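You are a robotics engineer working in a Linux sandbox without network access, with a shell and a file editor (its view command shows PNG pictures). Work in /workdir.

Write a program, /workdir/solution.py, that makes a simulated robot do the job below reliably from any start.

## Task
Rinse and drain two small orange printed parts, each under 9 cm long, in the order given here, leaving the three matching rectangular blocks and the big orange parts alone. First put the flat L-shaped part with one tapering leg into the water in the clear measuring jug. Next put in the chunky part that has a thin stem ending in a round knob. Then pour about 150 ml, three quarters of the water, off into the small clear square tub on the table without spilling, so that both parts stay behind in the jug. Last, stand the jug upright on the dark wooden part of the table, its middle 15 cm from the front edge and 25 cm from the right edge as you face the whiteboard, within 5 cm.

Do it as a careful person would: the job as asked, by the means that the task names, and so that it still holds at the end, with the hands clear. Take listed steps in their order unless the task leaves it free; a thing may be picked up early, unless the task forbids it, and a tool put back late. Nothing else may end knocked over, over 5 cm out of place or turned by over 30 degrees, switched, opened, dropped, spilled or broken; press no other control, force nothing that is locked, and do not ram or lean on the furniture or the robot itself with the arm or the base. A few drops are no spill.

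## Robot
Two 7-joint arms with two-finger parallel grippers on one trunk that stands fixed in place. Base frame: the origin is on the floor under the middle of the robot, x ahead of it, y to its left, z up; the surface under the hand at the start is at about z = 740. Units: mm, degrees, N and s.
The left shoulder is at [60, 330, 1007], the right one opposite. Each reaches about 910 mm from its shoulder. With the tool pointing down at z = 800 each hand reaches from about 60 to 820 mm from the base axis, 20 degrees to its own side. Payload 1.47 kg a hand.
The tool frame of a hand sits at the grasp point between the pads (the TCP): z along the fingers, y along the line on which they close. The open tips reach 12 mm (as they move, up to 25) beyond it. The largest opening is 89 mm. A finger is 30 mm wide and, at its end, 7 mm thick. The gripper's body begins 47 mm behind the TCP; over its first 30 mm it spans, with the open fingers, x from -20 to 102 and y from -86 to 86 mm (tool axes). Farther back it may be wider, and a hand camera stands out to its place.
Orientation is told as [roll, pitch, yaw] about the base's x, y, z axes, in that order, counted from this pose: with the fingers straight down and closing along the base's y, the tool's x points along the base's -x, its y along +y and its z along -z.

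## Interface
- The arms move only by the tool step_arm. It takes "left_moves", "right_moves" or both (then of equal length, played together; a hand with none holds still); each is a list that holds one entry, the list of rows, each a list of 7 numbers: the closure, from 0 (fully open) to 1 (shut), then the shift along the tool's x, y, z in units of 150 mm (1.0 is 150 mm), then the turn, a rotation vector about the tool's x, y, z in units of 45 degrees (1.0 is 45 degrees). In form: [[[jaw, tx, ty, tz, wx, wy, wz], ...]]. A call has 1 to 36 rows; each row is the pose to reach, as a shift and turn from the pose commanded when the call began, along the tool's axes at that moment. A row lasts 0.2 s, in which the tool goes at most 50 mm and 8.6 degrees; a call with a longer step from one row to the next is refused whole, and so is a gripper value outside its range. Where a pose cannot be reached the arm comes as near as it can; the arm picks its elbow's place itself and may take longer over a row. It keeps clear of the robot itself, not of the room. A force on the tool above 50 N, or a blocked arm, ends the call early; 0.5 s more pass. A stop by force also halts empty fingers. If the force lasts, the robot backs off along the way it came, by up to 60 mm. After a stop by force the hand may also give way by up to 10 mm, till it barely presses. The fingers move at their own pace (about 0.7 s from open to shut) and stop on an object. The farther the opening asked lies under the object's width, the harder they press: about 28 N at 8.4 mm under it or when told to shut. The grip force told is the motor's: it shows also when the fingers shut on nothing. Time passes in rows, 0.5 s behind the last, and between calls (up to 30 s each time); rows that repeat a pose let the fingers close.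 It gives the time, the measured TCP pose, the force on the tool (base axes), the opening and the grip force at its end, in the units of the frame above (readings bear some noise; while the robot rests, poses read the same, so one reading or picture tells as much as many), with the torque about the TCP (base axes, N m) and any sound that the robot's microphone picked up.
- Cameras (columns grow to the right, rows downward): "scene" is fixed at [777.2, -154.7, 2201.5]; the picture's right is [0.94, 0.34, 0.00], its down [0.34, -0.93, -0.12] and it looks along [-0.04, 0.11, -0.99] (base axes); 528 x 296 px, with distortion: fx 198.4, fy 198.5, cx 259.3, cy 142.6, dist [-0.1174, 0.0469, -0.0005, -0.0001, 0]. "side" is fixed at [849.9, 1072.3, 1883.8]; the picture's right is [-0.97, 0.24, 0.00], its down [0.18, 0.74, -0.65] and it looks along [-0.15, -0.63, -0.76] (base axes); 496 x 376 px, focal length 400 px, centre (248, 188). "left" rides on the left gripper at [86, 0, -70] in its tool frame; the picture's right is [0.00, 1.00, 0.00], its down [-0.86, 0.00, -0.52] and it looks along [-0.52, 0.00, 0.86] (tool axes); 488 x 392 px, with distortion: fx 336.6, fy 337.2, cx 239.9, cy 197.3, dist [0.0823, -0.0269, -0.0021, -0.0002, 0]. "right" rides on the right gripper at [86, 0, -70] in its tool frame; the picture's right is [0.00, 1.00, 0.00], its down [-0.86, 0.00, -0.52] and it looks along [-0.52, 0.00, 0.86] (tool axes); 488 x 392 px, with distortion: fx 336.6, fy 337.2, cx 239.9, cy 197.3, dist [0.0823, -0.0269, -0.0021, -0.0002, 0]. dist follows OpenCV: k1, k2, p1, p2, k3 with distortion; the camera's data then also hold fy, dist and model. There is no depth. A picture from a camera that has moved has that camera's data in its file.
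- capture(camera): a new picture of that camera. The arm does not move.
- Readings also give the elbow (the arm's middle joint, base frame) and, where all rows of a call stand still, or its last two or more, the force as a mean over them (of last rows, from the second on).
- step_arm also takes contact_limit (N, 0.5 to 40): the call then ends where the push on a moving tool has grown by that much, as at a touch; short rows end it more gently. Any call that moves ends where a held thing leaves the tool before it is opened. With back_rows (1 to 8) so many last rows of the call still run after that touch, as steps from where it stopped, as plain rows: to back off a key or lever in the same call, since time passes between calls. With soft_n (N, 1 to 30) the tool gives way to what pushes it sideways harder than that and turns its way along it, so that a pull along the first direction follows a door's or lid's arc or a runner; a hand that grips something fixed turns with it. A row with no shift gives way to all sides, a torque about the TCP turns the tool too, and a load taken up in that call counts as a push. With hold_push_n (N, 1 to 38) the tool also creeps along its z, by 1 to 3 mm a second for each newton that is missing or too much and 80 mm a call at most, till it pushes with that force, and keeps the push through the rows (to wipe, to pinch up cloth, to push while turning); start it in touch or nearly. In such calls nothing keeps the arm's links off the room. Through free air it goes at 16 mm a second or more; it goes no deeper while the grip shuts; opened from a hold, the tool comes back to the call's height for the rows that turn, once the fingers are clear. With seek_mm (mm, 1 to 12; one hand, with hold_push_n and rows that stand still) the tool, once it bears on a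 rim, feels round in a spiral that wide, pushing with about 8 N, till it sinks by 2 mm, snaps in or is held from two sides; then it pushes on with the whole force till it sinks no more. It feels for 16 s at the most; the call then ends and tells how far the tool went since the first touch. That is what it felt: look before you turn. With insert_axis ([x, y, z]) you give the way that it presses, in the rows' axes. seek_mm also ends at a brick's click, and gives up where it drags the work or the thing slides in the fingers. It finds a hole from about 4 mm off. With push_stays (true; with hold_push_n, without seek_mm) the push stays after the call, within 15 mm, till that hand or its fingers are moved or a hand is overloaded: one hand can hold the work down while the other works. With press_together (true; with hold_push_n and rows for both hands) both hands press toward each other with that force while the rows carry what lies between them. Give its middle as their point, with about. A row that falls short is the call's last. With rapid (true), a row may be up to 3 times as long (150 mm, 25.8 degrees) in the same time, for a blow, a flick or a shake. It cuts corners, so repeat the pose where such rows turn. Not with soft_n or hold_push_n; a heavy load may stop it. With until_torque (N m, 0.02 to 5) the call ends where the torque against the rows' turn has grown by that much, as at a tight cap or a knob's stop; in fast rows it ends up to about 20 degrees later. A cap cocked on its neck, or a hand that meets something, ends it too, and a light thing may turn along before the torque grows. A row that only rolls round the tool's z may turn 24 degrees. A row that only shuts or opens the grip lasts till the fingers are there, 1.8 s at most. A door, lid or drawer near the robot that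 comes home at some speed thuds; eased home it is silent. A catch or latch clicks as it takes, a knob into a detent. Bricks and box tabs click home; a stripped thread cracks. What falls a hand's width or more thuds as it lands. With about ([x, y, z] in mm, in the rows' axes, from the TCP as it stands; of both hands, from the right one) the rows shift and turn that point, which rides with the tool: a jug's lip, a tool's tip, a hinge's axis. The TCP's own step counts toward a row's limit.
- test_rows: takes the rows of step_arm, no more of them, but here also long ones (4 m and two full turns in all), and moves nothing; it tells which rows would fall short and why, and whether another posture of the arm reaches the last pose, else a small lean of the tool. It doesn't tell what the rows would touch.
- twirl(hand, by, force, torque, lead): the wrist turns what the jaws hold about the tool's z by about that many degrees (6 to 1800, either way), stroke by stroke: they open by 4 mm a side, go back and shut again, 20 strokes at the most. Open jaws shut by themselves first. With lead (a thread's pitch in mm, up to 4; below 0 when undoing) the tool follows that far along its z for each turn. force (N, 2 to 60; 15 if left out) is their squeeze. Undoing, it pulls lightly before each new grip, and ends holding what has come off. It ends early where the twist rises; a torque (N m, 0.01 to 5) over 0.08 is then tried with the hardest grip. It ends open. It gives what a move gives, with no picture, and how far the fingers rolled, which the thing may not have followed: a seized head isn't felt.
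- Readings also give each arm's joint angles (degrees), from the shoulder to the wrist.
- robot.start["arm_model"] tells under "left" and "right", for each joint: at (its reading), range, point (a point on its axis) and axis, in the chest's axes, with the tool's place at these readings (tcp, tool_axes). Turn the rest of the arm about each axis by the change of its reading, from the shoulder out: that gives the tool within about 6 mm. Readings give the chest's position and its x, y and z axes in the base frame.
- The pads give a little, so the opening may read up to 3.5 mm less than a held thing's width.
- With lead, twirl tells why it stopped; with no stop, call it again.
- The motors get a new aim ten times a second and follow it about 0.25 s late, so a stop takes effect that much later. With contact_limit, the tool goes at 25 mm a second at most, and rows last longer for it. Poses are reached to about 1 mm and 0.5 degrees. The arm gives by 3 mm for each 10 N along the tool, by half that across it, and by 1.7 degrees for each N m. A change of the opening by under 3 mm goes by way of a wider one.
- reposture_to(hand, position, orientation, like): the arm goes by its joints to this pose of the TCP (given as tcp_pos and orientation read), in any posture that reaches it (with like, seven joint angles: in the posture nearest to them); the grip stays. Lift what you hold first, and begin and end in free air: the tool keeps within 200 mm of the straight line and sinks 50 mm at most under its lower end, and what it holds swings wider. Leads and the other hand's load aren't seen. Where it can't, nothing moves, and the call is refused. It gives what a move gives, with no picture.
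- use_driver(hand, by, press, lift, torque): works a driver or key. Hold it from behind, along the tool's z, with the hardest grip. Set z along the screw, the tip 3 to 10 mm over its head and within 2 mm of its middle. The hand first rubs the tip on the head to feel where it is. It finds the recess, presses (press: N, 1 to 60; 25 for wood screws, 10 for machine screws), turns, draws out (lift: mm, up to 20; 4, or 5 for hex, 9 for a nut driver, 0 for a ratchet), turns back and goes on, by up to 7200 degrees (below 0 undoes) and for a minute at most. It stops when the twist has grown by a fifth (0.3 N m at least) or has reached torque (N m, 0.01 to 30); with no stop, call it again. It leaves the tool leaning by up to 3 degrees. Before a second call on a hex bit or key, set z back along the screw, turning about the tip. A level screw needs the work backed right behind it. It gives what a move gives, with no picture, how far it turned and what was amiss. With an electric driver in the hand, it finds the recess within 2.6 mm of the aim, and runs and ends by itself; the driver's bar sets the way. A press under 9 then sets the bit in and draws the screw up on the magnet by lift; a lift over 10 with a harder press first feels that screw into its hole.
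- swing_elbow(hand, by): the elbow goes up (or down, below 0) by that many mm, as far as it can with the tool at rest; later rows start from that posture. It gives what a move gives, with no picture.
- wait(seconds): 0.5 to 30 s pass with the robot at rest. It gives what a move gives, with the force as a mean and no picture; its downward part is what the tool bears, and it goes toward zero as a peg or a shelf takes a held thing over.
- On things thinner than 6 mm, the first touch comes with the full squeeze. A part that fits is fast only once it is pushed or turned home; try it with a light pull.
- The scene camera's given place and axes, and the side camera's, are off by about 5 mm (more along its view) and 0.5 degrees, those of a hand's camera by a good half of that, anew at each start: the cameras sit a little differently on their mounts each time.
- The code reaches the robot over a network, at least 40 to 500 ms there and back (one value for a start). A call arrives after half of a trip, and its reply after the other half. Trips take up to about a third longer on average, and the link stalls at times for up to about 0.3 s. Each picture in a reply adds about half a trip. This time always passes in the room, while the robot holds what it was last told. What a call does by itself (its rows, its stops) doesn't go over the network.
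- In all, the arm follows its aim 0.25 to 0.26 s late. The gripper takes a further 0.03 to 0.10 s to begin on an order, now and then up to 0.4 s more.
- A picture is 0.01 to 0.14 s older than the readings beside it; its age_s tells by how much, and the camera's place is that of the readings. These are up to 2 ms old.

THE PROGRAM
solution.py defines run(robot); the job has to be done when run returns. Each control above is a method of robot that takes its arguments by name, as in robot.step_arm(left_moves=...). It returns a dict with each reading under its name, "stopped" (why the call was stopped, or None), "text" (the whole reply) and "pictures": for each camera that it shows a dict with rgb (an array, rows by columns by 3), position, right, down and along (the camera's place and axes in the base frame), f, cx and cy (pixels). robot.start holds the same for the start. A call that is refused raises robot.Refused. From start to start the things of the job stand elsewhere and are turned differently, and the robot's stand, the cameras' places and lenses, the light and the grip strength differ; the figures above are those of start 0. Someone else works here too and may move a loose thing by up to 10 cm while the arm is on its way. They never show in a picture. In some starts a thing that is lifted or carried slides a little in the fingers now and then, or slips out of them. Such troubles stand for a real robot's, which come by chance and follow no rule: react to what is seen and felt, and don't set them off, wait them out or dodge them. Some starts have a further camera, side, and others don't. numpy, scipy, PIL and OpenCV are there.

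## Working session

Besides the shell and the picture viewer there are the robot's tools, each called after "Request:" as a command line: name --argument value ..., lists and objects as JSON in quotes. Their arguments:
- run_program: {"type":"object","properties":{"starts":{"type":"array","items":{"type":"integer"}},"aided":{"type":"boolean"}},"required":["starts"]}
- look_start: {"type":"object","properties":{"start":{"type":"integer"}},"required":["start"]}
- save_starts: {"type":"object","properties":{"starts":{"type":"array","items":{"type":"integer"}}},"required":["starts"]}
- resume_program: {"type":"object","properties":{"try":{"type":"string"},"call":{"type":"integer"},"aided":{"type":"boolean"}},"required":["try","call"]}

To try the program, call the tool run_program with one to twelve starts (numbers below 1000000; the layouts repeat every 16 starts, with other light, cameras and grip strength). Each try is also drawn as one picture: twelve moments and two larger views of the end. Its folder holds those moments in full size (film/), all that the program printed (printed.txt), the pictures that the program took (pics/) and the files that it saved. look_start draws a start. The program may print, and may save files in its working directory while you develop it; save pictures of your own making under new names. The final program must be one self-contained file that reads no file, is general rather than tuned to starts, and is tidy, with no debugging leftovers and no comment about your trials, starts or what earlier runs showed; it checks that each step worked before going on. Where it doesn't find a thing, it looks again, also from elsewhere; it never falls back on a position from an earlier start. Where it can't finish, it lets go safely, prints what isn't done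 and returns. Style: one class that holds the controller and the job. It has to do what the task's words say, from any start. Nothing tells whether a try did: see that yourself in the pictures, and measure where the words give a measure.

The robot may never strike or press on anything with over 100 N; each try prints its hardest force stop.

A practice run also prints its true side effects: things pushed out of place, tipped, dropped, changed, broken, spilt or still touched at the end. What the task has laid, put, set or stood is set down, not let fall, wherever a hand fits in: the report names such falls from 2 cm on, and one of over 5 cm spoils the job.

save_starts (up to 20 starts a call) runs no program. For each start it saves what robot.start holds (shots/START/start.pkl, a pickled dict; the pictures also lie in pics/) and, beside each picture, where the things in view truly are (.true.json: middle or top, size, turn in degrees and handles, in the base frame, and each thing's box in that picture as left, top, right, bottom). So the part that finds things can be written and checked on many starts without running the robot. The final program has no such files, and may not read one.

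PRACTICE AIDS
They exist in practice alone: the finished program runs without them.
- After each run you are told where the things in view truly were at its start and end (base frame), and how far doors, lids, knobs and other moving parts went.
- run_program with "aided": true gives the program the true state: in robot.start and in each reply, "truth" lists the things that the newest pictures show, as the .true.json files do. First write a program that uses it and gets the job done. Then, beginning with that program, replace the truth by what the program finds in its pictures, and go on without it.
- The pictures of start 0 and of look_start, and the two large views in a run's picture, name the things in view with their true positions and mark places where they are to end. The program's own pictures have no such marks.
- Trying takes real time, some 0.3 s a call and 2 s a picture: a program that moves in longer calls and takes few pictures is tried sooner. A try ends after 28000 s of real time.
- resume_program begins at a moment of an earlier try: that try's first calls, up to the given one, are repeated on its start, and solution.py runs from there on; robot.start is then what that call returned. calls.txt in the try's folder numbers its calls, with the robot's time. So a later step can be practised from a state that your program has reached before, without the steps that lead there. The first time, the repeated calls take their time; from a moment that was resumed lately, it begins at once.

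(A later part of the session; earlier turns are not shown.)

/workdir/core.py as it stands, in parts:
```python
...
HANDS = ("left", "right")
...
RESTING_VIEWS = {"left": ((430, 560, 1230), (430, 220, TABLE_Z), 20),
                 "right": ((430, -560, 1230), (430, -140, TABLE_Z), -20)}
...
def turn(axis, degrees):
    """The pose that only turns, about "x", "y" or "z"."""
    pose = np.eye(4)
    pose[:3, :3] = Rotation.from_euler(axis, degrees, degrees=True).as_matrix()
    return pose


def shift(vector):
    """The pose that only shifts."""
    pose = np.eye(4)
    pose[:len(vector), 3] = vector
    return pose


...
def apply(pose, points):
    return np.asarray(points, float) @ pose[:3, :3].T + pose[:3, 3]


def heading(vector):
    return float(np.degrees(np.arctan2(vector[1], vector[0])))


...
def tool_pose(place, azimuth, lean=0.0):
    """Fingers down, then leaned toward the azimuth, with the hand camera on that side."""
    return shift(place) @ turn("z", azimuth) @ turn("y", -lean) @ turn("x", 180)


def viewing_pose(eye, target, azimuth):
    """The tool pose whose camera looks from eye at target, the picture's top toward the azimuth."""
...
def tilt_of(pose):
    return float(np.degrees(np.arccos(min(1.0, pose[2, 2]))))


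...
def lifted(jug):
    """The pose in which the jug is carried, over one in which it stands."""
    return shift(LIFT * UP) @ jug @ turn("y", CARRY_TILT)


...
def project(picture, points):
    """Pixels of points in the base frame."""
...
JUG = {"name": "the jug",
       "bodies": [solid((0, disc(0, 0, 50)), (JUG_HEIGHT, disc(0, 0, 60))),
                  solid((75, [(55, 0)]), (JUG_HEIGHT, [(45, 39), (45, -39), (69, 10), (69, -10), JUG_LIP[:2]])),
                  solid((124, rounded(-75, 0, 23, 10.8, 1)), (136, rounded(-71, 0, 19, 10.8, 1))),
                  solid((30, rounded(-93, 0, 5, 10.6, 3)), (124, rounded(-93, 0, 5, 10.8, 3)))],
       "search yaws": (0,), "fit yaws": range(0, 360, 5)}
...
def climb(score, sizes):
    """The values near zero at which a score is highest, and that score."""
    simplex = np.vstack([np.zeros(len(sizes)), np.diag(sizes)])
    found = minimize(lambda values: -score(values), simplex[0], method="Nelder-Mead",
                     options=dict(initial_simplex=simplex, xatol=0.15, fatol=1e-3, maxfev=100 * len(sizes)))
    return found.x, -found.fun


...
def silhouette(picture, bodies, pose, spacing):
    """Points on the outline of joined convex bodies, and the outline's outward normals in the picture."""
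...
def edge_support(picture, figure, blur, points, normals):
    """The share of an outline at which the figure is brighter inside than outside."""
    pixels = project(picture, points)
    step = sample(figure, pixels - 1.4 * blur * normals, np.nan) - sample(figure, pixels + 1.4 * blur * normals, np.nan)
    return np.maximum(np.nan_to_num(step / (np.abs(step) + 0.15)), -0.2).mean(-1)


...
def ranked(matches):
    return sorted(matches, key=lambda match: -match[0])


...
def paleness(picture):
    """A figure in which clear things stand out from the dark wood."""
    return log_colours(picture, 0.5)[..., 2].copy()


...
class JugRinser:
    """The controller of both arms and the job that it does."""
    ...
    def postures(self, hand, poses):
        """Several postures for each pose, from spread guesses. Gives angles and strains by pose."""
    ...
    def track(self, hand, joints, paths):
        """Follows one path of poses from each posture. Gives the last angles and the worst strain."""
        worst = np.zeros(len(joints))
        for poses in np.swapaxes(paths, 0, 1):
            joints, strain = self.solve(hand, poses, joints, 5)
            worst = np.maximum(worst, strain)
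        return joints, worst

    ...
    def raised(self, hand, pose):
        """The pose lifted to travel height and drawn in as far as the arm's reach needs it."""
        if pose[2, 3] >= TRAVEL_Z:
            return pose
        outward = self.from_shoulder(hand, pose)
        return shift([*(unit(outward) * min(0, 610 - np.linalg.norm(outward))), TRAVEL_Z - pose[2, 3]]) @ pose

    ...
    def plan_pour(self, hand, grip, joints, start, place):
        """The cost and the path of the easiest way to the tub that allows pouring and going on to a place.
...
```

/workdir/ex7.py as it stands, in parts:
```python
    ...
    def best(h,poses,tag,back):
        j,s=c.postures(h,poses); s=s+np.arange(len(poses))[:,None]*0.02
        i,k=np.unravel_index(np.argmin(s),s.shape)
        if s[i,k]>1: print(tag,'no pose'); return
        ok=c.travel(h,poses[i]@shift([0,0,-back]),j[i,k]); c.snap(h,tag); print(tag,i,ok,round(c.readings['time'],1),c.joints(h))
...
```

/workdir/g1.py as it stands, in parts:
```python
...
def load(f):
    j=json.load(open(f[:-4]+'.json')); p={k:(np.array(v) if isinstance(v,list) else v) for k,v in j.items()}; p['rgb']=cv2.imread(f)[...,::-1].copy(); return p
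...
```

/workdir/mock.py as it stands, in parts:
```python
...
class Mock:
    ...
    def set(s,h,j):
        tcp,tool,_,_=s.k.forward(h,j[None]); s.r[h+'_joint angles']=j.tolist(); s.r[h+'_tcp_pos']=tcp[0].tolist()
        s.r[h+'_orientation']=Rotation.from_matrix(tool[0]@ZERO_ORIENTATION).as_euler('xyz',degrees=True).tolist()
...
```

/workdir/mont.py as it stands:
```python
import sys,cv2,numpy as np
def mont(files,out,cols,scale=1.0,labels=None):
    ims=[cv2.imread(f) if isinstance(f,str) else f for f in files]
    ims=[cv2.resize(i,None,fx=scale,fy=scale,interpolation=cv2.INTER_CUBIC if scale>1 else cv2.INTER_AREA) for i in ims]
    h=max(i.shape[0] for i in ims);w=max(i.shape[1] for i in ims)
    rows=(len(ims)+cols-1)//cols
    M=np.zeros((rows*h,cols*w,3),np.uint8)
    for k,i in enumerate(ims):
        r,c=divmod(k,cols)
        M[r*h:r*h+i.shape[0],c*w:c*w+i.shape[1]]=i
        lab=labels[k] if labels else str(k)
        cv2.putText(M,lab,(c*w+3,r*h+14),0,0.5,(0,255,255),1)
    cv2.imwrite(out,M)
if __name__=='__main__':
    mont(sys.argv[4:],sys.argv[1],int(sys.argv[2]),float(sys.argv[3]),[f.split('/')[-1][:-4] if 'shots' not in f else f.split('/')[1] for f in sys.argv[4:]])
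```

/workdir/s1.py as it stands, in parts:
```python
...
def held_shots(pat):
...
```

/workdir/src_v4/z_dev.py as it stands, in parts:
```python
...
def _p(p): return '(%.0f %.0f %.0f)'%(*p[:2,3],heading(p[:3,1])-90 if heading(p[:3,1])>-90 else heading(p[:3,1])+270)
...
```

```bash
cd /workdir && head -3 ex11a.py ex11b.py; sed -n 30,50p ex11.py; for d in runs/01[0-9]_*; do echo "$d: $(head -c 300 $d/printed.txt | tr '\n' '|')"; done | cut -c1-330 | tail -42
```

```text
==> ex11a.py <==
SIDE=True
def run(robot):
    c=Dev(robot); hand='left'; res=[]

==> ex11b.py <==
SIDE=False
def run(robot):
    c=Dev(robot); hand='left'; res=[]
            c.set_opening(hand,op); c.move(hand,[c.pose(hand)@shift([0,0,-back])],speed=40.0); t=tell('left')
            if not t or t['tilt']>5: res.append('over'); break
            c.jug=standing(*t['centre'][:2],t['yaw']+180)@shift([13,0,0])
    except Exception as e: c.log(_tb.format_exc()); print('CRASH',repr(e))
    print(res); c.dump()
runs/012_start1: 62 find the flat L-shaped part (666 506 -178) z 748|107 find the flat L-shaped part (773 -36 8) z 748|Stopped: the flat L-shaped part is not to be seen on the table. Not done: put the flat L-shaped part into the jug; put the chunky part with the knob into the jug; pour the water off; stand the jug a
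runs/012_start13: 
runs/012_start4: 
runs/012_start5: 72 pinched False 88.7|78 find the flat L-shaped part (648 159 -78) z 748|
runs/012_start6: 
runs/012_start7: 148 pinched False 88.7|153 find the chunky part with the knob (714 -12 -18) z 750|
runs/012_start8: 62 pinched False 89.1|66 find the flat L-shaped part (651 280 3) z 748|
runs/013_start1: 320/718 poured True 154 ml|The job is done.|
runs/013_start2: 58/63 pinched False 88.6|62/71 find the flat L-shaped part (706 354 -120) z 748|364/807 poured True 149 ml|The job is done.|
runs/013_start3: 64/70 release [ 671.  238. 1004.] 0.0 [0.0, 0.0, 0.7]|76/91 find the flat L-shaped part (724 253 109) z 748|190/281 release [678.  16. 994.] 0.3 [0.0, 0.0, 1.6]|202/314 find the chunky part with the knob (732 -17 -159) z 750|449/906 poured True 144 ml|The job is done.|
runs/014_start0: 68/76 release [ 576.  214. 1009.] 0.3 [-1.3, -4.0, -0.1]|79/99 find the flat L-shaped part (624 352 -82) z 748|292/370 take False 88.7|463/977 poured True 145 ml|The job is done.|
runs/014_start4: 69/82 pinched False 88.8|74/96 find the flat L-shaped part (725 292 -20) z 748|393/762 poured True 148 ml|The job is done.|
runs/014_start5: 389/842 poured True 155 ml|The job is done.|
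runs/014_start6: 351/722 poured True 154 ml|The job is done.|
runs/014_start7: 329/660 poured True 152 ml|The job is done.|
runs/015_start0: begin 278.7 [483.2, -78.7, 883.3] [-0.4, 0.4, -3.5] [-0.25, 0.0, -0.02] 21.7 28.1 ([483.0, -17.0, 825.0], -90.0, 0) |up15 279.9 [482.1, -78.3, 896.7] [0.0, 1.1, -4.8] [-0.26, 0.0, 0.03] 21.7 27.8 ([482.0, -17.0, 840.0], -90.0, 0) |up30 281.1 [482.7, -79.6, 914.5] [-0.7, -0.7, -5.2] [-0.27, 0.05, 0.0
runs/016_start0: 
runs/016_start16: 
runs/016_start19: 
runs/016_start3: 
runs/017_start0: 54/60 SHORT left [ 487. -203. 1020.] [ 486. -129. 1001.] [ 51.  57.   2.  24. -12. 111. -41.]|89/97 SHORT left [ 487. -203. 1020.] [ 485. -130. 1001.] [ 51.  58.   0.  22. -10. 112. -41.]|124/133 SHORT left [ 487. -203. 1020.] [ 486. -130. 1003.] [ 52.  58.  -2.  21.  -8. 112. -41.]|160/172 SHORT le
runs/017_start11: 51/60 SHORT left [ 484. -204. 1020.] [ 482. -132. 1001.] [ 51.  58.   4.  21. -13. 112. -40.]|85/98 SHORT left [ 484. -204. 1020.] [ 484. -132. 1002.] [ 51.  58.   1.  22. -11. 111. -40.]|119/133 SHORT left [ 484. -204. 1020.] [ 485. -129. 1002.] [ 52.  57.  -1.  23.  -9. 111. -41.]|153/169 SHORT le
runs/017_start15: 36/55 SHORT left [ 530. -151.  938.] [ 510. -129.  959.] [ 50.  62.  -4.  22.  -6. 107. -43.]|no way|[]|
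runs/017_start3: 42/56 SHORT left [ 534. -204.  938.] [ 483. -142.  978.] [ 52.  58.   2.  26. -11. 108. -38.]|no way|[]|
runs/017_start7: 56/73 SHORT left [ 481. -206. 1020.] [ 481. -133.  999.] [ 51.  58.   4.  21. -13. 112. -39.]|93/113 SHORT left [ 481. -206. 1020.] [ 480. -133. 1001.] [ 51.  59.   6.  21. -15. 112. -39.]|132/153 SHORT left [ 481. -206. 1020.] [ 480. -133. 1001.] [ 51.  58.   3.  22. -12. 112. -39.]|170/194 SHORT l
runs/017_start9: 54/73 SHORT left [ 482. -255. 1020.] [ 481. -138.  991.] [ 54.  59. -11.  22.  -1. 110. -42.]|88/109 SHORT left [ 482. -255. 1020.] [ 481. -138.  991.] [ 54.  59. -10.  21.  -2. 111. -42.]|122/144 SHORT left [ 482. -255. 1020.] [ 481. -140.  991.] [ 54.  58. -11.  23.  -0. 110. -42.]|157/180 SHORT l
runs/018_start24: 351/952 poured True 151 ml|The job is done.|
runs/018_start25: 350/957 poured True 144 ml|The job is done.|
runs/018_start26: 390/1005 poured True 146 ml|The job is done.|
runs/018_start27: 313/599 find the flat L-shaped part (556 -680 7) z 769|554/906 find the flat L-shaped part (625 284 178) z 748|solution.py:1169: RuntimeWarning: invalid value encountered in arccos|  r=super().plan_pinch(*a); s.log('pinch plan',r and (r[0],'%.2f'%r[2][0],r[2][1][1][:3,3],'az %.0f lean %.0f w %.0f'%(
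runs/018_start28: 379/1042 poured True 150 ml|The job is done.|
runs/018_start29: 202/465 find the flat L-shaped part (664 31 24) z 769|249/524 find the flat L-shaped part (665 -3 -65) z 769|338/616 find the flat L-shaped part (629 373 6) z 748|Stopped: the flat L-shaped part is not to be seen on the table. Not done: put the flat L-shaped part into the jug; put the chunky part wi
runs/018_start30: 74/132 pinched False 88.8|80/172 find the flat L-shaped part (592 238 131) z 748|146/257 still there False|Stopped: the jug is not to be seen standing on the table. Not done: put the flat L-shaped part into the jug; put the chunky part with the knob into the jug; pour the water off; stand the jug at
runs/018_start31: solution.py:1169: RuntimeWarning: invalid value encountered in arccos|  r=super().plan_pinch(*a); s.log('pinch plan',r and (r[0],'%.2f'%r[2][0],r[2][1][1][:3,3],'az %.0f lean %.0f w %.0f'%(heading(r[2][1][1][:3,0]),np.degrees(np.arccos(-r[2][1][1][2,2])),r[2][2]))); return r|388/1030 poured True 160
runs/019_start29: 339/1082 poured True 148 ml|The job is done.|
runs/019_start30: 368/1233 poured True 153 ml|Stopped: the parts are not both to be seen in the jug. Not done: stand the jug at its place.|
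runs/019_start32: 329/1178 poured True 147 ml|The job is done.|
runs/019_start33: 152/273 release [718. -65. 979.] 0.0 [-0.1, -0.6, 1.9]|165/307 find the chunky part with the knob (851 -148 110) z 755 like 0.95|228/408 still there False|268/462 find the chunky part with the knob (850 -145 110) z 755 like 0.95|323/535 still there False|364/602 find the chunky part with the knob (8
runs/019_start34: 327/990 poured True 154 ml|The job is done.|
runs/019_start35: 397/1189 poured False 108 ml|587/1601 poured False 95 ml|777/1926 poured False 94 ml|966/2238 poured False 95 ml|1156/2588 poured False 98 ml|1345/2942 poured False 102 ml|Stopped: the water could not be poured off. Not done: pour the water off; stand the jug at its place.|
runs/019_start36: 67/112 pinched False 88.7|72/137 find the flat L-shaped part (713 153 -13) z 748 like 0.90|417/1293 poured True 148 ml|The job is done.|
runs/019_start37: 333/1089 poured True 145 ml|The job is done.|
```

```bash
cd /workdir && for d in runs/016_start0 runs/016_start3 runs/017_start0 runs/017_start11 runs/017_start7 runs/017_start9; do echo "== $d"; tail -1 $d/printed.txt | cut -c1-200; grep -v "look \|reposture" $d/log.txt | cut -c1-170 | sed -n 3,16p; done; ls runs | grep -c .; ls runs/017_start0
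```

```text
== runs/016_start0
45/54 before [ 424. -102.  843.] [0.0, -0.3, -0.2] [0.02, 0.02, -0.02] 23.7 rel [-16. -51.  72.] (-90.0, 0)
49/58 at [ 478. -102.  843.] [-1.0, -0.4, 0.5] [0.01, 0.05, 0.04] 23.7 rel [-15.   0.  72.] (-90.0, 0)
51/61 shut [ 479. -101.  843.] [0.0, 0.5, -0.2] [0.26, -0.04, 0.0] 10.5 rel [-12.   1.  72.] (-90.0, 0)
53/64 15 [ 480. -103.  858.] [-0.1, -0.1, -3.9] [-0.32, 0.05, -0.02] 10.5 rel [-13.   1.  70.] (-91.0, 2)
56/68 120 [ 480. -101.  962.] [-0.6, -0.3, -2.4] [-0.27, 0.02, -0.01] 10.5 rel [-13.   1.  70.] (-90.0, 2)
60/72 (0, -120, 150) [ 478. -222.  992.] [1.0, 0.4, -3.4] [-0.32, 0.03, 0.0] 10.5 rel [-13.   1.  70.] (-90.0, 2)
63/75 (20, 60, 200) [ 497.  -41. 1043.] [-0.7, 0.0, -3.3] [-0.3, 0.03, 0.01] 10.5 rel [-13.   1.  70.] (-90.0, 2)
66/78 (0, 0, 120) [ 480. -102.  964.] [-0.4, 0.2, -2.9] [-0.28, 0.03, -0.02] 10.5 rel [-14.   1.  70.] (-91.0, 2)
72/83 STOP left [ 479. -102.  846.] [0.5, 0.6, -4.1] w 10.5 10.2 stopped in row 13 (left hand): the force on the tool changed by as much as was asked; the commanded pose 
72/84 down [ 479. -102.  846.] [0.5, 0.6, -4.1] [-0.33, 0.0, -0.01] 10.2 rel [-13.  -0.  72.] (-92.0, 2)
76/88 left [ 424. -103.  845.] [-0.2, 0.2, -0.8] [-0.02, 0.0, 0.0] 24.2 rel [-15. -54.  70.] (-91.0, 0)
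79/91 before [ 424. -102.  844.] [-0.1, 0.0, -0.4] [0.0, 0.04, 0.03] 24.2 rel [-16. -54.  71.] (-91.0, 0)
83/94 at [ 478. -102.  842.] [-1.2, -0.1, 0.2] [-0.02, 0.0, -0.01] 24.2 rel [-15.  -0.  73.] (-91.0, 0)
85/96 shut [ 478. -101.  842.] [0.6, 0.7, 0.6] [0.35, 0.03, -0.04] 10.4 rel [-12.  -0.  73.] (-91.0, 0)
== runs/016_start3
47/54 before [ 470. -208.  843.] [0.4, -0.2, 0.8] [0.02, 0.01, 0.0] 24.5 rel [-11. -56.  71.] (-90.0, 0)
51/58 at [ 526. -205.  843.] [-0.4, 0.4, -0.3] [-0.01, -0.04, -0.01] 24.5 rel [-13.   1.  72.] (-90.0, 0)
52/60 shut [ 526. -206.  843.] [0.5, 0.1, 0.5] [0.22, -0.02, -0.06] 10.3 rel [-12.  -0.  72.] (-90.0, 0)
54/63 15 [ 526. -206.  858.] [-0.1, -0.8, -2.1] [-0.3, -0.01, 0.01] 10.3 rel [-13.   0.  70.] (-90.0, 2)
57/72 120 [ 527. -206.  963.] [0.4, 0.7, -3.7] [-0.3, 0.02, -0.03] 9.9 rel [-14.  -1.  71.] (-92.0, 3)
60/81 (0, -120, 150) [ 523. -326.  993.] [0.8, 0.0, -4.0] [-0.33, 0.07, 0.0] 9.9 rel [-13.  -3.  72.] (-93.0, 3)
63/85 (20, 60, 200) [ 546. -145. 1042.] [0.8, 0.2, -3.2] [-0.31, 0.02, 0.0] 9.9 rel [-13.  -2.  72.] (-93.0, 3)
65/88 (0, 0, 120) [ 527. -208.  965.] [1.0, -0.2, -3.4] [-0.32, 0.02, -0.01] 9.9 rel [-13.  -2.  71.] (-92.0, 3)
72/94 STOP left [ 526. -206.  845.] [-1.1, -0.1, -2.6] w 9.9 9.9 stopped in row 14 (left hand): the force on the tool changed by as much as was asked; the commanded pose 
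72/96 down [ 526. -206.  845.] [-1.1, -0.1, -2.6] [-0.18, -0.01, 0.02] 9.9 rel [-13.  -3.  72.] (-92.0, 2)
76/100 left [ 470. -207.  845.] [0.2, -0.4, -0.1] [0.0, 0.04, -0.02] 24.4 rel [-14. -57.  70.] (-91.0, 0)
78/102 before [ 471. -206.  843.] [0.5, 0.0, 0.1] [0.04, 0.01, 0.01] 24.4 rel [-15. -56.  72.] (-91.0, 0)
82/106 at [ 526. -206.  844.] [-0.9, -0.5, 0.4] [0.0, 0.02, -0.03] 24.4 rel [-14.  -0.  71.] (-91.0, 0)
83/108 shut [ 526. -206.  843.] [0.4, -0.2, -0.2] [0.09, -0.01, 0.01] 10.3 rel [-12.  -0.  72.] (-91.0, 0)
== runs/017_start0
['t5', 't0', 't0', 't0', 't1', 't0']
49/54 weigh 1.5 3.71 tool [487. -84. 885.] 21.9 [-0.27, 0.01, 0.02]
51/58 (0, 0, 120) [488. -83. 991.] 21.9 rel [-11.  -1.  72.] (-90.0, 0)
54/60 SHORT left [ 487. -203. 1020.] [ 486. -129. 1001.] [ 51.  57.   2.  24. -12. 111. -41.]
54/61 (0, -120, 150) [ 486. -129. 1001.] 21.9 rel [-11.  -1.  73.] (-90.0, 1)
57/66 (20, 60, 200) [ 507.  -25. 1070.] 21.9 rel [-14.   0.  67.] (-89.0, 4)
60/70 (0, 0, 120) [487. -82. 989.] 21.9 rel [-14.   0.  67.] (-89.0, 5)
67/78 STOP left [486. -84. 880.] [0.0, 0.1, -1.9] w 21.9 21.9 stopped in row 20 (left hand): the force on the tool changed by as much as was asked; the commanded pose now
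72/82 left [ 485. -100.  947.] 72.2 rel [ 3. -1. -5.] (-88.0, 0)
84/91 weigh 1.5 3.77 tool [489. -83. 885.] 21.4 [-0.27, 0.01, -0.01]
87/95 (0, 0, 120) [486. -84. 989.] 21.4 rel [-11.  -0.  72.] (-90.0, 0)
89/97 SHORT left [ 487. -203. 1020.] [ 485. -130. 1001.] [ 51.  58.   0.  22. -10. 112. -41.]
89/98 (0, -120, 150) [ 485. -130. 1001.] 21.4 rel [-12.   0.  72.] (-90.0, 0)
92/103 (20, 60, 200) [ 506.  -22. 1071.] 21.4 rel [-12.  -0.  72.] (-90.0, 0)
95/106 (0, 0, 120) [487. -84. 990.] 21.4 rel [-12.  -0.  72.] (-90.0, 0)
== runs/017_start11
['t0', 't0', 't0', 't0', 't0', 't0']
47/54 weigh 1.5 3.56 tool [484. -84. 885.] 21.7 [-0.27, -0.02, -0.02]
49/59 (0, 0, 120) [483. -84. 991.] 21.7 rel [-11.  -0.  72.] (-89.0, 0)
51/60 SHORT left [ 484. -204. 1020.] [ 482. -132. 1001.] [ 51.  58.   4.  21. -13. 112. -40.]
51/61 (0, -120, 150) [ 482. -132. 1001.] 21.7 rel [-12.  -0.  73.] (-89.0, 0)
54/66 (20, 60, 200) [ 503.  -22. 1070.] 21.7 rel [-11.  -1.  72.] (-89.0, 0)
56/70 (0, 0, 120) [484. -85. 990.] 21.7 rel [-12.  -1.  73.] (-89.0, 0)
64/78 STOP left [485. -83. 870.] [0.6, 0.6, -2.7] w 21.7 21.7 stopped in row 24 (left hand): the force on the tool changed by as much as was asked; the commanded pose now
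68/82 left [ 484. -101.  938.] 72.6 rel [ 6. -2.  4.] (-90.0, 0)
80/91 weigh 1.5 3.48 tool [486. -82. 885.] 21.7 [-0.28, 0.05, -0.03]
83/95 (0, 0, 120) [484. -84. 990.] 21.7 rel [-12.  -1.  72.] (-90.0, 0)
85/98 SHORT left [ 484. -204. 1020.] [ 484. -132. 1002.] [ 51.  58.   1.  22. -11. 111. -40.]
85/98 (0, -120, 150) [ 484. -132. 1002.] 21.7 rel [-12.  -0.  72.] (-89.0, 1)
88/102 (20, 60, 200) [ 503.  -23. 1070.] 21.7 rel [-12.  -1.  72.] (-90.0, 0)
90/106 (0, 0, 120) [485. -84. 990.] 21.7 rel [-11.  -1.  72.] (-89.0, 0)
== runs/017_start7
['t4', 't2', 't0', 't1', 't2', 't0']
50/67 weigh 1.5 3.48 tool [481. -87. 884.] 21.6 [-0.26, 0.01, 0.02]
53/71 (0, 0, 120) [482. -87. 989.] 21.6 rel [-12.  -0.  71.] (-89.0, 0)
56/73 SHORT left [ 481. -206. 1020.] [ 481. -133.  999.] [ 51.  58.   4.  21. -13. 112. -39.]
56/74 (0, -120, 150) [ 481. -133.  999.] 21.6 rel [-12.  -1.  71.] (-89.0, 1)
59/79 (20, 60, 200) [ 501.  -25. 1074.] 21.6 rel [-15.  -0.  65.] (-89.0, 4)
62/83 (0, 0, 120) [480. -85. 989.] 21.6 rel [-15.  -1.  65.] (-89.0, 4)
70/92 STOP left [482. -85. 880.] [-0.8, 0.6, -0.1] w 21.6 21.6 stopped in row 19 (left hand): the force on the tool changed by as much as was asked; the commanded pose no
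74/96 left [ 481. -103.  947.] 72.6 rel [ 3. -2. -5.] (-88.0, 0)
88/106 weigh 1.5 3.65 tool [484. -86. 885.] 21.4 [-0.24, -0.01, 0.01]
91/110 (0, 0, 120) [480. -87. 992.] 21.4 rel [-12.  -0.  70.] (-89.0, 2)
93/113 SHORT left [ 481. -206. 1020.] [ 480. -133. 1001.] [ 51.  59.   6.  21. -15. 112. -39.]
93/114 (0, -120, 150) [ 480. -133. 1001.] 21.4 rel [-12.  -0.  71.] (-89.0, 2)
97/119 (20, 60, 200) [ 502.  -24. 1071.] 21.4 rel [-12.   1.  70.] (-89.0, 2)
100/124 (0, 0, 120) [480. -86. 989.] 21.4 rel [-12.  -1.  71.] (-89.0, 2)
== runs/017_start9
['t0', 't0', 't0', 't1', 't0', 't0']
49/67 weigh 1.5 3.50 tool [ 481. -135.  885.] 21.6 [-0.23, 0.02, 0.01]
52/71 (0, 0, 120) [ 483. -136.  991.] 21.6 rel [-12.   0.  72.] (-90.0, 0)
54/73 SHORT left [ 482. -255. 1020.] [ 481. -138.  991.] [ 54.  59. -11.  22.  -1. 110. -42.]
54/74 (0, -120, 150) [ 481. -138.  991.] 21.6 rel [-11.  -0.  72.] (-90.0, 0)
56/78 (20, 60, 200) [ 501.  -72. 1070.] 21.6 rel [-12.  -0.  72.] (-90.0, 0)
60/82 (0, 0, 120) [ 482. -136.  989.] 21.6 rel [-11.  -1.  72.] (-90.0, 0)
67/90 STOP left [ 481. -134.  870.] [-0.4, 0.9, -2.3] w 21.6 21.6 stopped in row 23 (left hand): the force on the tool changed by as much as was asked; the commanded pose
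72/94 left [ 481. -151.  937.] 72.3 rel [6. 1. 5.] (-90.0, 0)
84/103 weigh 1.5 3.44 tool [ 481. -133.  884.] 21.4 [-0.28, -0.02, 0.02]
87/107 (0, 0, 120) [ 482. -135.  990.] 21.4 rel [-11.  -0.  74.] (-90.0, 0)
88/109 SHORT left [ 482. -255. 1020.] [ 481. -138.  991.] [ 54.  59. -10.  21.  -2. 111. -42.]
88/110 (0, -120, 150) [ 481. -138.  991.] 21.4 rel [-12.  -0.  73.] (-90.0, 0)
91/114 (20, 60, 200) [ 500.  -77. 1066.] 21.4 rel [-12.  -0.  73.] (-89.0, 1)
93/117 (0, 0, 120) [ 481. -135.  991.] 21.4 rel [-11.  -0.  73.] (-90.0, 0)
123
calls.txt
film
film.png
log.txt
pics
printed.txt
shots.pkl
solution.py
```

```bash
cd /workdir && cat mock.py; python3 - <<'E'
import pickle
s=pickle.load(open('shots/0/start.pkl','rb'))
for h in ('left','right'): print(h, s['arm_model'][h]['range']); print([list(map(round,p)) for p in s['arm_model'][h]['point']], s['arm_model'][h]['tcp'])
E
ls shots
```

```text
import pickle,json,time,sys,copy,os
exec(open('/workdir/core.py').read()); exec(open('/workdir/src/z_dev.py').read())
_pin={}
class Mock:
    class Refused(Exception): pass
    def __init__(s,n,rng=None):
        s.start=pickle.load(open(f'/workdir/shots/{n}/start.pkl','rb')); s.r={k:v for k,v in s.start.items() if k!='pictures'}
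        s.k=JugRinser(s); s.k.readings=s.r; s.w={'left':0,'right':0}; s.weight=3.95; s.r['time']=0.
        T={t['name']:t for t in json.load(open(f'/workdir/shots/{n}/pics/000_scene.true.json'))['things']}
        def P(n,dy=0):
            t=T[n]; p=standing(*t['centre'][:2],t['yaw']+dy); return p
        s.true={'the jug':P('measuring jug',180)@shift([15,0,0]),'the tub':P('empty parts tub'),PARTS[0]['name']:P('printed gripper finger')@PARTS[0]['rests'][0],PARTS[1]['name']:P('printed pivot arm')@PARTS[1]['rests'][0]}
        w=T['work table']['top']; s.goal=np.array([w[0]-343,w[1]-360]); s.held=None; s.worst=0
        if isinstance(rng,tuple): s.true[rng[0]]=nudge(s.true[rng[0]],rng[1])
        elif rng is not None:
            for k in s.true:
                for _ in range(100):
                    a=rng.uniform(0,6.28); p=nudge(s.true[k],[*(rng.uniform(50,100)*np.array([np.cos(a),np.sin(a)])),rng.uniform(-40,40)])
                    if p[0,3]>s.goal[0]-90 and all(apart(p,q)>125 for kk,q in s.true.items() if kk!=k): s.true[k]=p; break
    def set(s,h,j):
        tcp,tool,_,_=s.k.forward(h,j[None]); s.r[h+'_joint angles']=j.tolist(); s.r[h+'_tcp_pos']=tcp[0].tolist()
        s.r[h+'_orientation']=Rotation.from_matrix(tool[0]@ZERO_ORIENTATION).as_euler('xyz',degrees=True).tolist()
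    def out(s,stopped=None): return dict(s.r,stopped=stopped,text='')
    def step_arm(s,left_moves=None,right_moves=None,contact_limit=None):
        h='left' if left_moves else 'right'; rows=(left_moves or right_moves)[0]; P=s.k.pose(h); j=s.k.joints(h); prev=np.eye(4); why=None
        assert 1<=len(rows)<=36,len(rows)
        for r in rows:
            d=shift(np.array(r[1:4])*150); d[:3,:3]=Rotation.from_rotvec(np.array(r[4:])*45,degrees=True).as_matrix()
            g=gap(prev,d); assert g[0]<=50 and g[1]<=8.6,g; prev=d
            j,st=s.k.solve(h,P@d,j[None],4); j=j[0]; s.worst=max(s.worst,st[0]%10); s.r['time']+=max(0.2,g[0]/25 if contact_limit else 0)
            if s.held and contact_limit and (P@d@s.held[1])[2,3]<739: why='touch'; break
        s.set(h,j); s.r['time']+=0.7; c=rows[-1][0]; s.r[h+'_gripper_width']=s.w[h] if c==1 else 89*(1-c)
        if s.held and s.held[0]==h:
            p=s.k.pose(h)@s.held[1]; s.true['the jug']=p; s.weight=min(s.weight,np.interp(np.degrees(np.arccos(min(1,p[2,2]))),[62,68,73,83],[3.95,3.2,2.55,2.2]))
            if c<1: s.held=None; s.true['the jug']=standing(*p[:2,3],heading(p[:3,0]))
        elif c==1 and s.w[h]==21.5: s.held=h,np.linalg.inv(s.k.pose(h))@s.true['the jug']
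        return s.out(why)
    def reposture_to(s,hand,position,orientation,like): s.set(hand,np.array(like)); s.r['time']+=4; return s.out()
    def wait(s,seconds):
        s.r['time']+=seconds
        for h in HANDS: s.r[h+'_mean force']=[0,0,-s.weight]
        return s.out()
    def capture(s,camera):
        p=s.k.pose(camera); ax=CAMERA_AXES@p[:3,:3].T
        return dict(pictures={camera:dict(rgb=np.full((392,488,3),200,np.uint8),position=apply(p,CAMERA_PLACE),right=ax[0],down=ax[1],along=ax[2],f=337,cx=240,cy=197)})
def seen(pic,p):
    u=project(pic,p[:3,3]); return 30<u[0]<460 and 20<u[1]<300
def play(n,rng=None,show=False):
    m=Mock(n,rng); g=globals(); area=[0]
    g['find_vessel']=lambda pic,v,lo,hi,e=():(0.6,m.true[v['name']]) if seen(pic,m.true[v['name']]) else (0,None)
    g['find_part']=lambda pic,p,r,lo,hi:[(0.9,m.true[p['name']])] if seen(pic,m.true[p['name']]) else []
    g['find_corner']=lambda pic:(0.4,standing(*(m.goal-[150,250]),0)); g['orange_in']=lambda *a:area[0] if a[2]>40 else 0; g['_find_grip']=lambda pic,tool,grip:(0.8,grip)
    class C(Dev):
        def log(s,*a,loud=False):
            if show or loud or a[0] in('hold',) or str(a[0]).startswith('tip') and '-> 50' in a[0]: s.lines.append('%.0f '%s.readings['time']+' '.join(str(x) for x in a))
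        def dump(s): pass
        def pinch(s,h,grasp,w,o): m.w[h]=w; return super().pinch(h,grasp,w,o)
        def release(s,*a): area[0]+=1500; return super().release(*a)
        def jug_is_still_there(s,h): return True
        def take_jug(s,h,*a): m.w[h]=21.5; return super().take_jug(h,*a)
        def watch_tub(s,h): s.park(s.other(h))
        def tub_is_still_there(s): return True
    c=C(m); c.known_pinches=_pin; t=time.time(); print('==',n,*[_p(p) for p in m.true.values()]); c.do_job()
    print('  '+'\n  '.join(c.lines)); print('  end %.0f s, cpu %.0f, worst %.2f'%(m.r['time'],time.time()-t,m.worst),apply(m.true['the jug'],JUG_MIDDLE)[:2]-m.goal)
if __name__=='__main__':
    if sys.argv[1]=='show': play(int(sys.argv[2]),show=True)
    elif sys.argv[1]=='move':
        for n in map(int,sys.argv[6:]): play(n,('the '+sys.argv[2],[float(x) for x in sys.argv[3:6]]))
    elif sys.argv[1]=='all':
        for n in range(16): play(n)
    else:
        for k in range(int(sys.argv[1]),int(sys.argv[2])): play(k%16,np.random.default_rng(k))
left [[-175.0, 175.0], [-116.0, 118.0], [-175.0, 175.0], [-3.0, 181.0], [-175.0, 175.0], [-95.0, 178.0], [-175.0, 175.0]]
[[60, 330, 0], [60, 330, 0], [-2, 491, 237], [33, 463, 265], [269, 271, 441], [269, 271, 441], [324, 220, 344]] [324.3, 219.5, 194.2]
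right [[-175.0, 175.0], [-116.0, 118.0], [-175.0, 175.0], [-3.0, 181.0], [-175.0, 175.0], [-95.0, 178.0], [-175.0, 175.0]]
[[60, -330, 0], [60, -330, 0], [10, -420, 274], [49, -389, 292], [309, -185, 410], [309, -185, 410], [367, -136, 313]] [367.2, -136.2, 162.8]
0
1
10
11
12
13
14
15
2
3
4
5
6
7
8
9
```

```bash
cd /workdir && python3 - <<'E'
import pickle,cv2,numpy as np
from mont import mont
sh=pickle.load(open('runs/016_start0/shots.pkl','rb'))
print([(i,s['cam'],s['tag']) for i,s in enumerate(sh)][:24])
ims=[];lab=[]
for i in range(len(sh)):
    s=sh[i]
    if s['tag'] in('before','at','shut','120') and len(ims)<6:
        ims.append(s['rgb'][...,::-1].copy()); lab.append(str(i)+s['tag']+s['cam'])
mont(ims,'v/s.png',3,1.0,lab)
E
ls runs/016_start0/film | head -20
```

```text
[(0, 'left', 'views'), (1, 'left', 'look_down'), (2, 'left', 'views'), (3, 'left', 'look_down'), (4, 'right', 'before'), (5, 'left', 'before'), (6, 'right', 'at'), (7, 'left', 'at'), (8, 'right', 'shut'), (9, 'left', 'shut'), (10, 'right', '15'), (11, 'right', '120'), (12, 'left', '120'), (13, 'right', '(0, -120, 150)'), (14, 'right', '(20, 60, 200)'), (15, 'right', '(0, 0, 120)'), (16, 'right', 'down'), (17, 'right', 'left'), (18, 'right', 'before'), (19, 'right', 'at'), (20, 'right', 'shut'), (21, 'right', '15'), (22, 'right', '120'), (23, 'right', '(0, -120, 150)')]
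00_0s.png
01_15s.png
02_29s.png
03_43s.png
04_57s.png
05_69s.png
06_77s.png
07_90s.png
08_102s.png
09_116s.png
10_132s.png
11_143s.png
```

View /workdir/v/s.png

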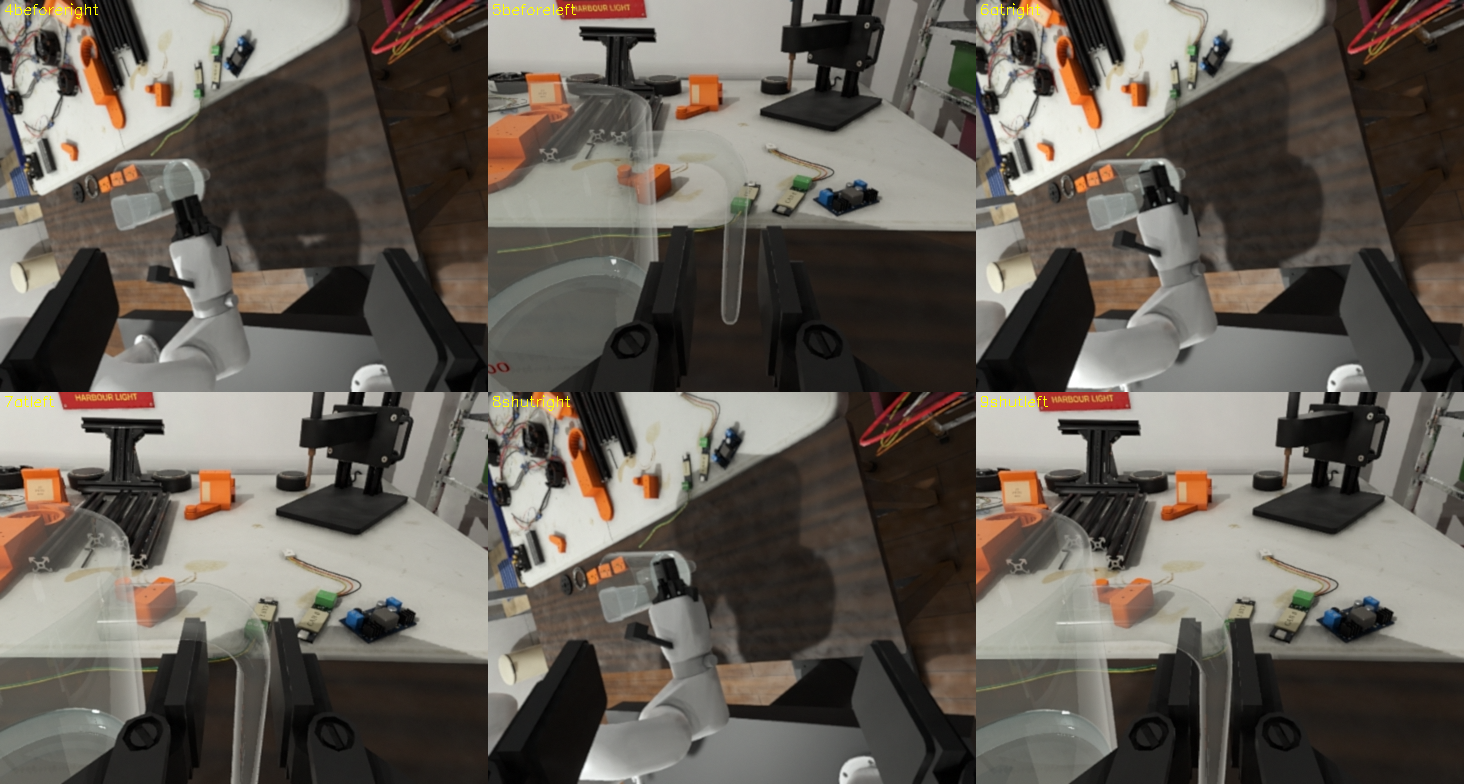

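```bash
cd /workdir && cat > k1.py <<'E'
import sys,time
exec(open('/workdir/mock.py').read().split("if __name__")[0])
def side(sign,slant=90,z=103):
    # tool z along -sign*y..., closing along jug x
    return tool_pose((-93,sign*8,z),-sign*90,slant)
for n in range(int(sys.argv[1]),int(sys.argv[2])):
    m=Mock(n); c=JugRinser(m); c.jug=m.true['the jug']; c.tub=m.true['the tub']; c.jug_in_the_way=False
    for h in HANDS:
        o,s=(a[0] for a in c.postures(h,[viewing_pose(*RESTING_VIEWS[h])])); m.set(h,o[s.argmin()])
    print('==',n,'jug',_p(c.jug),'tub',_p(c.tub),'goal',m.goal,flush=True)
    for hand in HANDS:
      for sign in (1,-1):
        out=[]
        for slant in (90,70):
          grip=side(sign,slant); before=c.jug@grip@shift([0,0,-55])
          path=np.array([[c.raised(hand,before),before,c.jug@grip,lifted(c.jug)@grip]])
          joints,strains=(a[0] for a in c.postures(hand,[before])); joints=joints[np.argsort(strains)]; best=(99,99)
          for k,p in enumerate(joints[:np.sum(strains<1.3)]):
            if all(np.abs(p-e).max()>25 for e in joints[:k]):
                end,st=c.track(hand,p[None],path)
                if st[0]<1.3:
                    cost,pp=c.plan_pour(hand,grip,end[0],lifted(c.jug),m.goal)
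                    if max(cost,st[0])<max(best[:2]): best=(st[0],cost,heading(pp[-1][:3,0]))
          out.append('min %.2f '%strains.min()+('-' if best[0]==99 else 'take %.2f pour %.2f az %.0f'%best))
        print('  ',hand,sign,'approach %.0f'%heading((c.jug@side(sign))[:3,2]),' | '.join(out),flush=True)
E
(python3 k1.py 0 8 > k_a.txt 2>&1 &) ; python3 k1.py 8 16 > k_b.txt 2>&1; sleep 5; cat k_a.txt k_b.txt
```

```text
== 0 jug (482 -10 90) tub (457 135 -2) goal [ 420. -170.]
   left 1 approach -0 min 0.77 take 1.23 pour 13.31 az 90 | min 0.33 take 0.90 pour 13.32 az 110
   left -1 approach 180 min 11.23 - | min 11.19 -
   right 1 approach -0 min 1.21 take 1.12 pour 3.78 az 90 | min 0.92 take 0.92 pour 0.82 az 70
   right -1 approach 180 min 10.97 - | min 10.82 -
== 1 jug (432 -10 90) tub (383 285 -147) goal [ 370. -170.]
   left 1 approach -0 min 1.20 take 1.26 pour 13.43 az 130 | min 0.77 take 0.90 pour 13.54 az 150
   left -1 approach 180 min 11.18 - | min 11.25 -
   right 1 approach -0 min 1.35 - | min 1.10 take 1.10 pour 0.99 az 110
   right -1 approach 180 min 11.06 - | min 10.95 -
== 2 jug (482 -110 90) tub (423 162 -146) goal [ 420. -270.]
   left 1 approach -0 min 0.80 take 0.94 pour 13.32 az 110 | min 0.51 take 0.65 pour 13.37 az 110
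   left -1 approach 180 min 11.02 - | min 10.81 -
   right 1 approach -0 min 1.30 - | min 1.42 -
   right -1 approach 180 min 10.90 - | min 10.82 -
== 3 jug (532 -110 90) tub (487 163 -13) goal [ 470. -270.]
   left 1 approach -0 min 0.52 take 0.91 pour 13.31 az 90 | min 0.32 take 0.58 pour 13.32 az 110
   left -1 approach 180 min 10.83 - | min 10.77 -
   right 1 approach -0 min 2.49 - | min 1.17 take 1.17 pour 0.72 az 70
   right -1 approach 180 min 11.03 - | min 11.09 -
== 4 jug (473 -132 -45) tub (415 41 -6) goal [ 420. -270.]
   left 1 approach -135 min 0.01 take 1.22 pour 0.91 az -85 | min 0.00 take 0.34 pour 0.69 az -65
   left -1 approach 45 min 1.59 - | min 1.28 take 1.28 pour 3.77 az -25
   right 1 approach -135 min 11.79 - | min 11.10 -
   right -1 approach 45 min 2.20 - | min 1.58 -
== 5 jug (482 -110 90) tub (467 218 82) goal [ 420. -270.]
   left 1 approach -0 min 0.80 take 0.94 pour 13.32 az 110 | min 0.51 take 0.65 pour 13.39 az 110
   left -1 approach 180 min 11.37 - | min 10.81 -
   right 1 approach -0 min 1.97 - | min 1.42 -
   right -1 approach 180 min 10.90 - | min 10.82 -
== 6 jug (432 -210 90) tub (393 84 -141) goal [ 369. -370.]
   left 1 approach -0 min 1.62 - | min 1.55 -
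   left -1 approach 180 min 10.93 - | min 10.79 -
   right 1 approach -0 min 2.14 - | min 11.90 -
   right -1 approach 180 min 10.95 - | min 0.81 -
== 7 jug (483 -10 90) tub (453 117 -75) goal [ 419. -170.]
   left 1 approach -0 min 0.76 take 1.23 pour 13.90 az 90 | min 0.32 take 0.90 pour 13.92 az 110
   left -1 approach 180 min 11.33 - | min 11.33 -
   right 1 approach -0 min 1.21 take 1.12 pour 3.63 az 70 | min 0.92 take 0.92 pour 0.95 az 110
   right -1 approach 180 min 10.97 - | min 10.97 -
== 8 jug (429 -131 -52) tub (396 66 -51) goal [ 370. -270.]
   left 1 approach -142 min 0.02 take 1.21 pour 0.66 az -72 | min 0.00 take 0.31 pour 0.72 az -52
   left -1 approach 38 min 1.74 - | min 1.36 -
   right 1 approach -142 min 11.31 - | min 11.20 -
   right -1 approach 38 min 2.07 - | min 1.79 -
== 9 jug (482 -60 90) tub (448 229 -80) goal [ 420. -220.]
   left 1 approach -0 min 0.74 take 1.09 pour 13.33 az 110 | min 0.46 take 0.77 pour 13.43 az 130
   left -1 approach 180 min 11.37 - | min 11.39 -
   right 1 approach -0 min 1.26 - | min 1.18 take 1.18 pour 0.89 az 90
   right -1 approach 180 min 10.93 - | min 10.87 -
== 10 jug (482 -110 90) tub (421 183 -121) goal [ 420. -270.]
   left 1 approach -0 min 0.80 take 0.94 pour 13.32 az 110 | min 0.51 take 0.65 pour 13.41 az 110
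   left -1 approach 180 min 11.15 - | min 10.81 -
   right 1 approach -0 min 1.98 - | min 1.42 -
   right -1 approach 180 min 10.90 - | min 10.82 -
== 11 jug (483 -10 90) tub (444 191 -16) goal [ 419. -170.]
   left 1 approach -0 min 0.76 take 1.23 pour 13.32 az 110 | min 0.32 take 0.90 pour 13.38 az 110
   left -1 approach 180 min 11.33 - | min 10.94 -
   right 1 approach -0 min 1.21 take 1.12 pour 3.02 az 70 | min 0.92 take 0.92 pour 0.82 az 70
   right -1 approach 180 min 10.97 - | min 10.97 -
== 12 jug (432 -60 90) tub (404 84 169) goal [ 370. -220.]
   left 1 approach -0 min 1.23 take 1.23 pour 13.33 az 110 | min 0.93 take 0.93 pour 13.32 az 110
   left -1 approach 180 min 11.32 - | min 11.32 -
   right 1 approach -0 min 1.44 - | min 1.42 -
   right -1 approach 180 min 10.95 - | min 11.18 -
== 13 jug (412 -11 -113) tub (370 160 179) goal [ 370. -170.]
   left 1 approach 157 min 10.98 - | min 11.06 -
   left -1 approach -23 min 2.17 - | min 1.34 -
   right 1 approach 157 min 11.02 - | min 10.99 -
   right -1 approach -23 min 1.15 - | min 0.84 take 0.96 pour 13.87 az 107
== 14 jug (418 -133 -118) tub (398 228 -49) goal [ 370. -270.]
   left 1 approach 152 min 10.93 - | min 10.78 -
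   left -1 approach -28 min 1.13 take 1.07 pour 3.35 az 42 | min 0.86 take 0.85 pour 3.17 az 22
   right 1 approach 152 min 11.07 - | min 0.30 take 0.87 pour 13.64 az -178
   right -1 approach -28 min 0.86 take 1.27 pour 13.69 az 22 | min 0.39 take 0.90 pour 13.51 az 2
== 15 jug (533 -60 90) tub (464 86 137) goal [ 469. -220.]
   left 1 approach -0 min 0.46 take 1.06 pour 13.30 az 90 | min 0.00 take 0.75 pour 13.31 az 90
   left -1 approach 180 min 10.93 - | min 10.90 -
   right 1 approach -0 min 1.05 take 1.25 pour 3.16 az 70 | min 0.98 take 0.98 pour 0.91 az 70
   right -1 approach 180 min 11.07 - | min 11.10 -
```

```bash
cd /workdir && cat > s6.py <<'E'
import sys,time
from s1 import *
def fg(picture, tool, grip, roll):
    def changed(values):
        return grip @ turn("y", -values[3]) @ turn("z", values[4] if roll else 0) @ turn("x", values[5] if roll>1 else 0) @ shift(-values[:3])
    def support(values, blur):
        points, normals = silhouette(picture, JUG["bodies"], tool @ np.linalg.inv(changed(values)), 2 * blur)
        shown = project(picture, points)[:, 1] < 0.8 * len(picture["rgb"])
        return edge_support(picture, figures[blur], blur, points[shown], normals[shown]) if shown.any() else 0.0
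    figures = {blur: cv2.GaussianBlur(paleness(picture), (0, 0), blur) for blur in (5.0, 2.0)}
    g=[(-8,0,8),(0,),(0,10,20),range(-12,46,3)]+([(0,) if not roll else (-12,0,12)] if roll else [])+([(0,)] if roll>1 else [])
    guesses = np.array(list(itertools.product(*g)), float)
    fits = []
    for _, values in ranked((support(guess, 5.0), guess) for guess in guesses)[:3]:
        for blur in figures:
            change, best = climb(lambda change: support(values + change, blur), blur * np.array([0.8, 0.5, 0.8, 0.5,0.5,0.5][:len(g)]))
            values = values + change
        fits.append((best, changed(values),values))
    return ranked(fits)[0]
g0=tool_pose((-69,0,124),180,-8)
for f,i,s,tool,j in held_shots(sys.argv[1]):
    if i in map(int,sys.argv[2].split(',')):
        out=[]
        for roll in (0,1,2):
            t=time.time(); sup,g,v=fg(s,tool,g0,roll); p=tool@np.linalg.inv(g)
            out.append('sup %.2f tilt %.0f low %.0f %s %.0fs'%(sup,tilt_of(p),apply(p,JUG['bodies'][0])[:,2].min()-740,v.round(),time.time()-t))
        print(i,'true tilt %.0f low %.0f'%(tilt_of(j),apply(j,JUG['bodies'][0])[:,2].min()-740),' | '.join(out),flush=True)
E
python3 s6.py runs/028_start62 30,47,59,60,61,62,63,64,80,81,82,83,84
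```

```text
30 true tilt 55 low 59 sup 0.79 tilt 58 low 68 [-8.  1. -2. 12.] 5s | sup 0.80 tilt 58 low 66 [-8.  1. -1. 12.  0.] 6s | sup 0.79 tilt 58 low 66 [-8.  1. -1. 12.  0.  0.] 7s
47 true tilt 23 low 9 sup 0.83 tilt 25 low 21 [-1.  1. 11. -0.] 3s | sup 0.83 tilt 25 low 22 [-1.  2. 10. -0.  0.] 6s | sup 0.83 tilt 26 low 24 [-2.  3.  7.  1.  0. -1.] 6s
59 true tilt 20 low 37 sup 0.83 tilt 23 low 46 [ -4.   2. -12.   3.] 3s | sup 0.83 tilt 23 low 48 [ -4.   2. -14.   3.   0.] 6s | sup 0.83 tilt 23 low 47 [ -4.   2. -13.   3.   0.  -1.] 7s
60 true tilt 54 low -1 sup 0.41 tilt 13 low 11 [19. -1. 42. -7.] 4s | sup 0.41 tilt 15 low 25 [20. -2. 25. -5. -1.] 6s | sup 0.44 tilt 19 low 34 [16.  5. 11. -2. -0. -5.] 7s
61 true tilt 63 low 48 sup 0.37 tilt 26 low 55 [14. -1. 25. -4.] 4s | sup 0.36 tilt 26 low 57 [13. -1. 22. -3. -0.] 6s | sup 0.38 tilt 29 low 53 [10.  1. 22. -0. -0. -2.] 6s
62 true tilt 40 low -1 sup 0.33 tilt 10 low 2 [ 3.  0. 56.  0.] 2s | sup 0.39 tilt 4 low 37 [20. -1. 31. -5. -3.] 4s | sup 0.38 tilt 10 low 30 [10.  3. 29.  0. -2. -3.] 4s
63 true tilt 34 low 7 sup 0.34 tilt 1 low 31 [15. -3. 50. -3.] 3s | sup 0.43 tilt 13 low 85 [-20.   6.   6. -15.  15.] 4s | sup 0.41 tilt 20 low 91 [ -8.   8.   5. -22.  14.  -2.] 5s
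64 true tilt 34 low -1 sup 0.34 tilt 0 low 33 [19. -4. 39. -3.] 4s | sup 0.42 tilt 12 low 77 [-20.   6.   5. -15.  15.] 6s | sup 0.42 tilt 13 low 76 [-19.   7.   7. -16.  14.   1.] 7s
80 true tilt 51 low 61 sup 0.49 tilt 51 low 66 [-10.   1.  -4.   9.] 3s | sup 0.49 tilt 50 low 56 [-10.   3.   8.   8.  -2.] 5s | sup 0.49 tilt 49 low 63 [-8. -1. -0.  8.  0.  2.] 7s
81 true tilt 70 low 80 sup 0.40 tilt 71 low 76 [-12.   1.   4.  10.] 3s | sup 0.50 tilt 66 low 95 [18.  1.  3.  5. -9.] 7s | sup 0.53 tilt 68 low 97 [14.  3.  0.  8. -9. -3.] 8s
82 true tilt 74 low 94 sup 0.41 tilt 75 low 90 [-13.   1.   4.  10.] 4s | sup 0.52 tilt 70 low 109 [13.  0. -4.  5. -8.] 7s | sup 0.52 tilt 71 low 108 [11.  1. -2.  7. -8. -1.] 6s
83 true tilt 75 low 94 sup 0.39 tilt 76 low 88 [-12.   0.   8.  10.] 2s | sup 0.50 tilt 72 low 109 [12. -1. -2.  6. -7.] 4s | sup 0.47 tilt 77 low 113 [ 6.  1. -6. 11. -6. -2.] 4s
84 true tilt 77 low 102 sup 0.42 tilt 75 low 112 [10. -6.  4.  7.] 2s | sup 0.56 tilt 72 low 129 [ 12.  -0. -32.   4.  -6.] 5s | sup 0.49 tilt 76 low 116 [ 6.  1. -5.  9. -7. -1.] 5s
```

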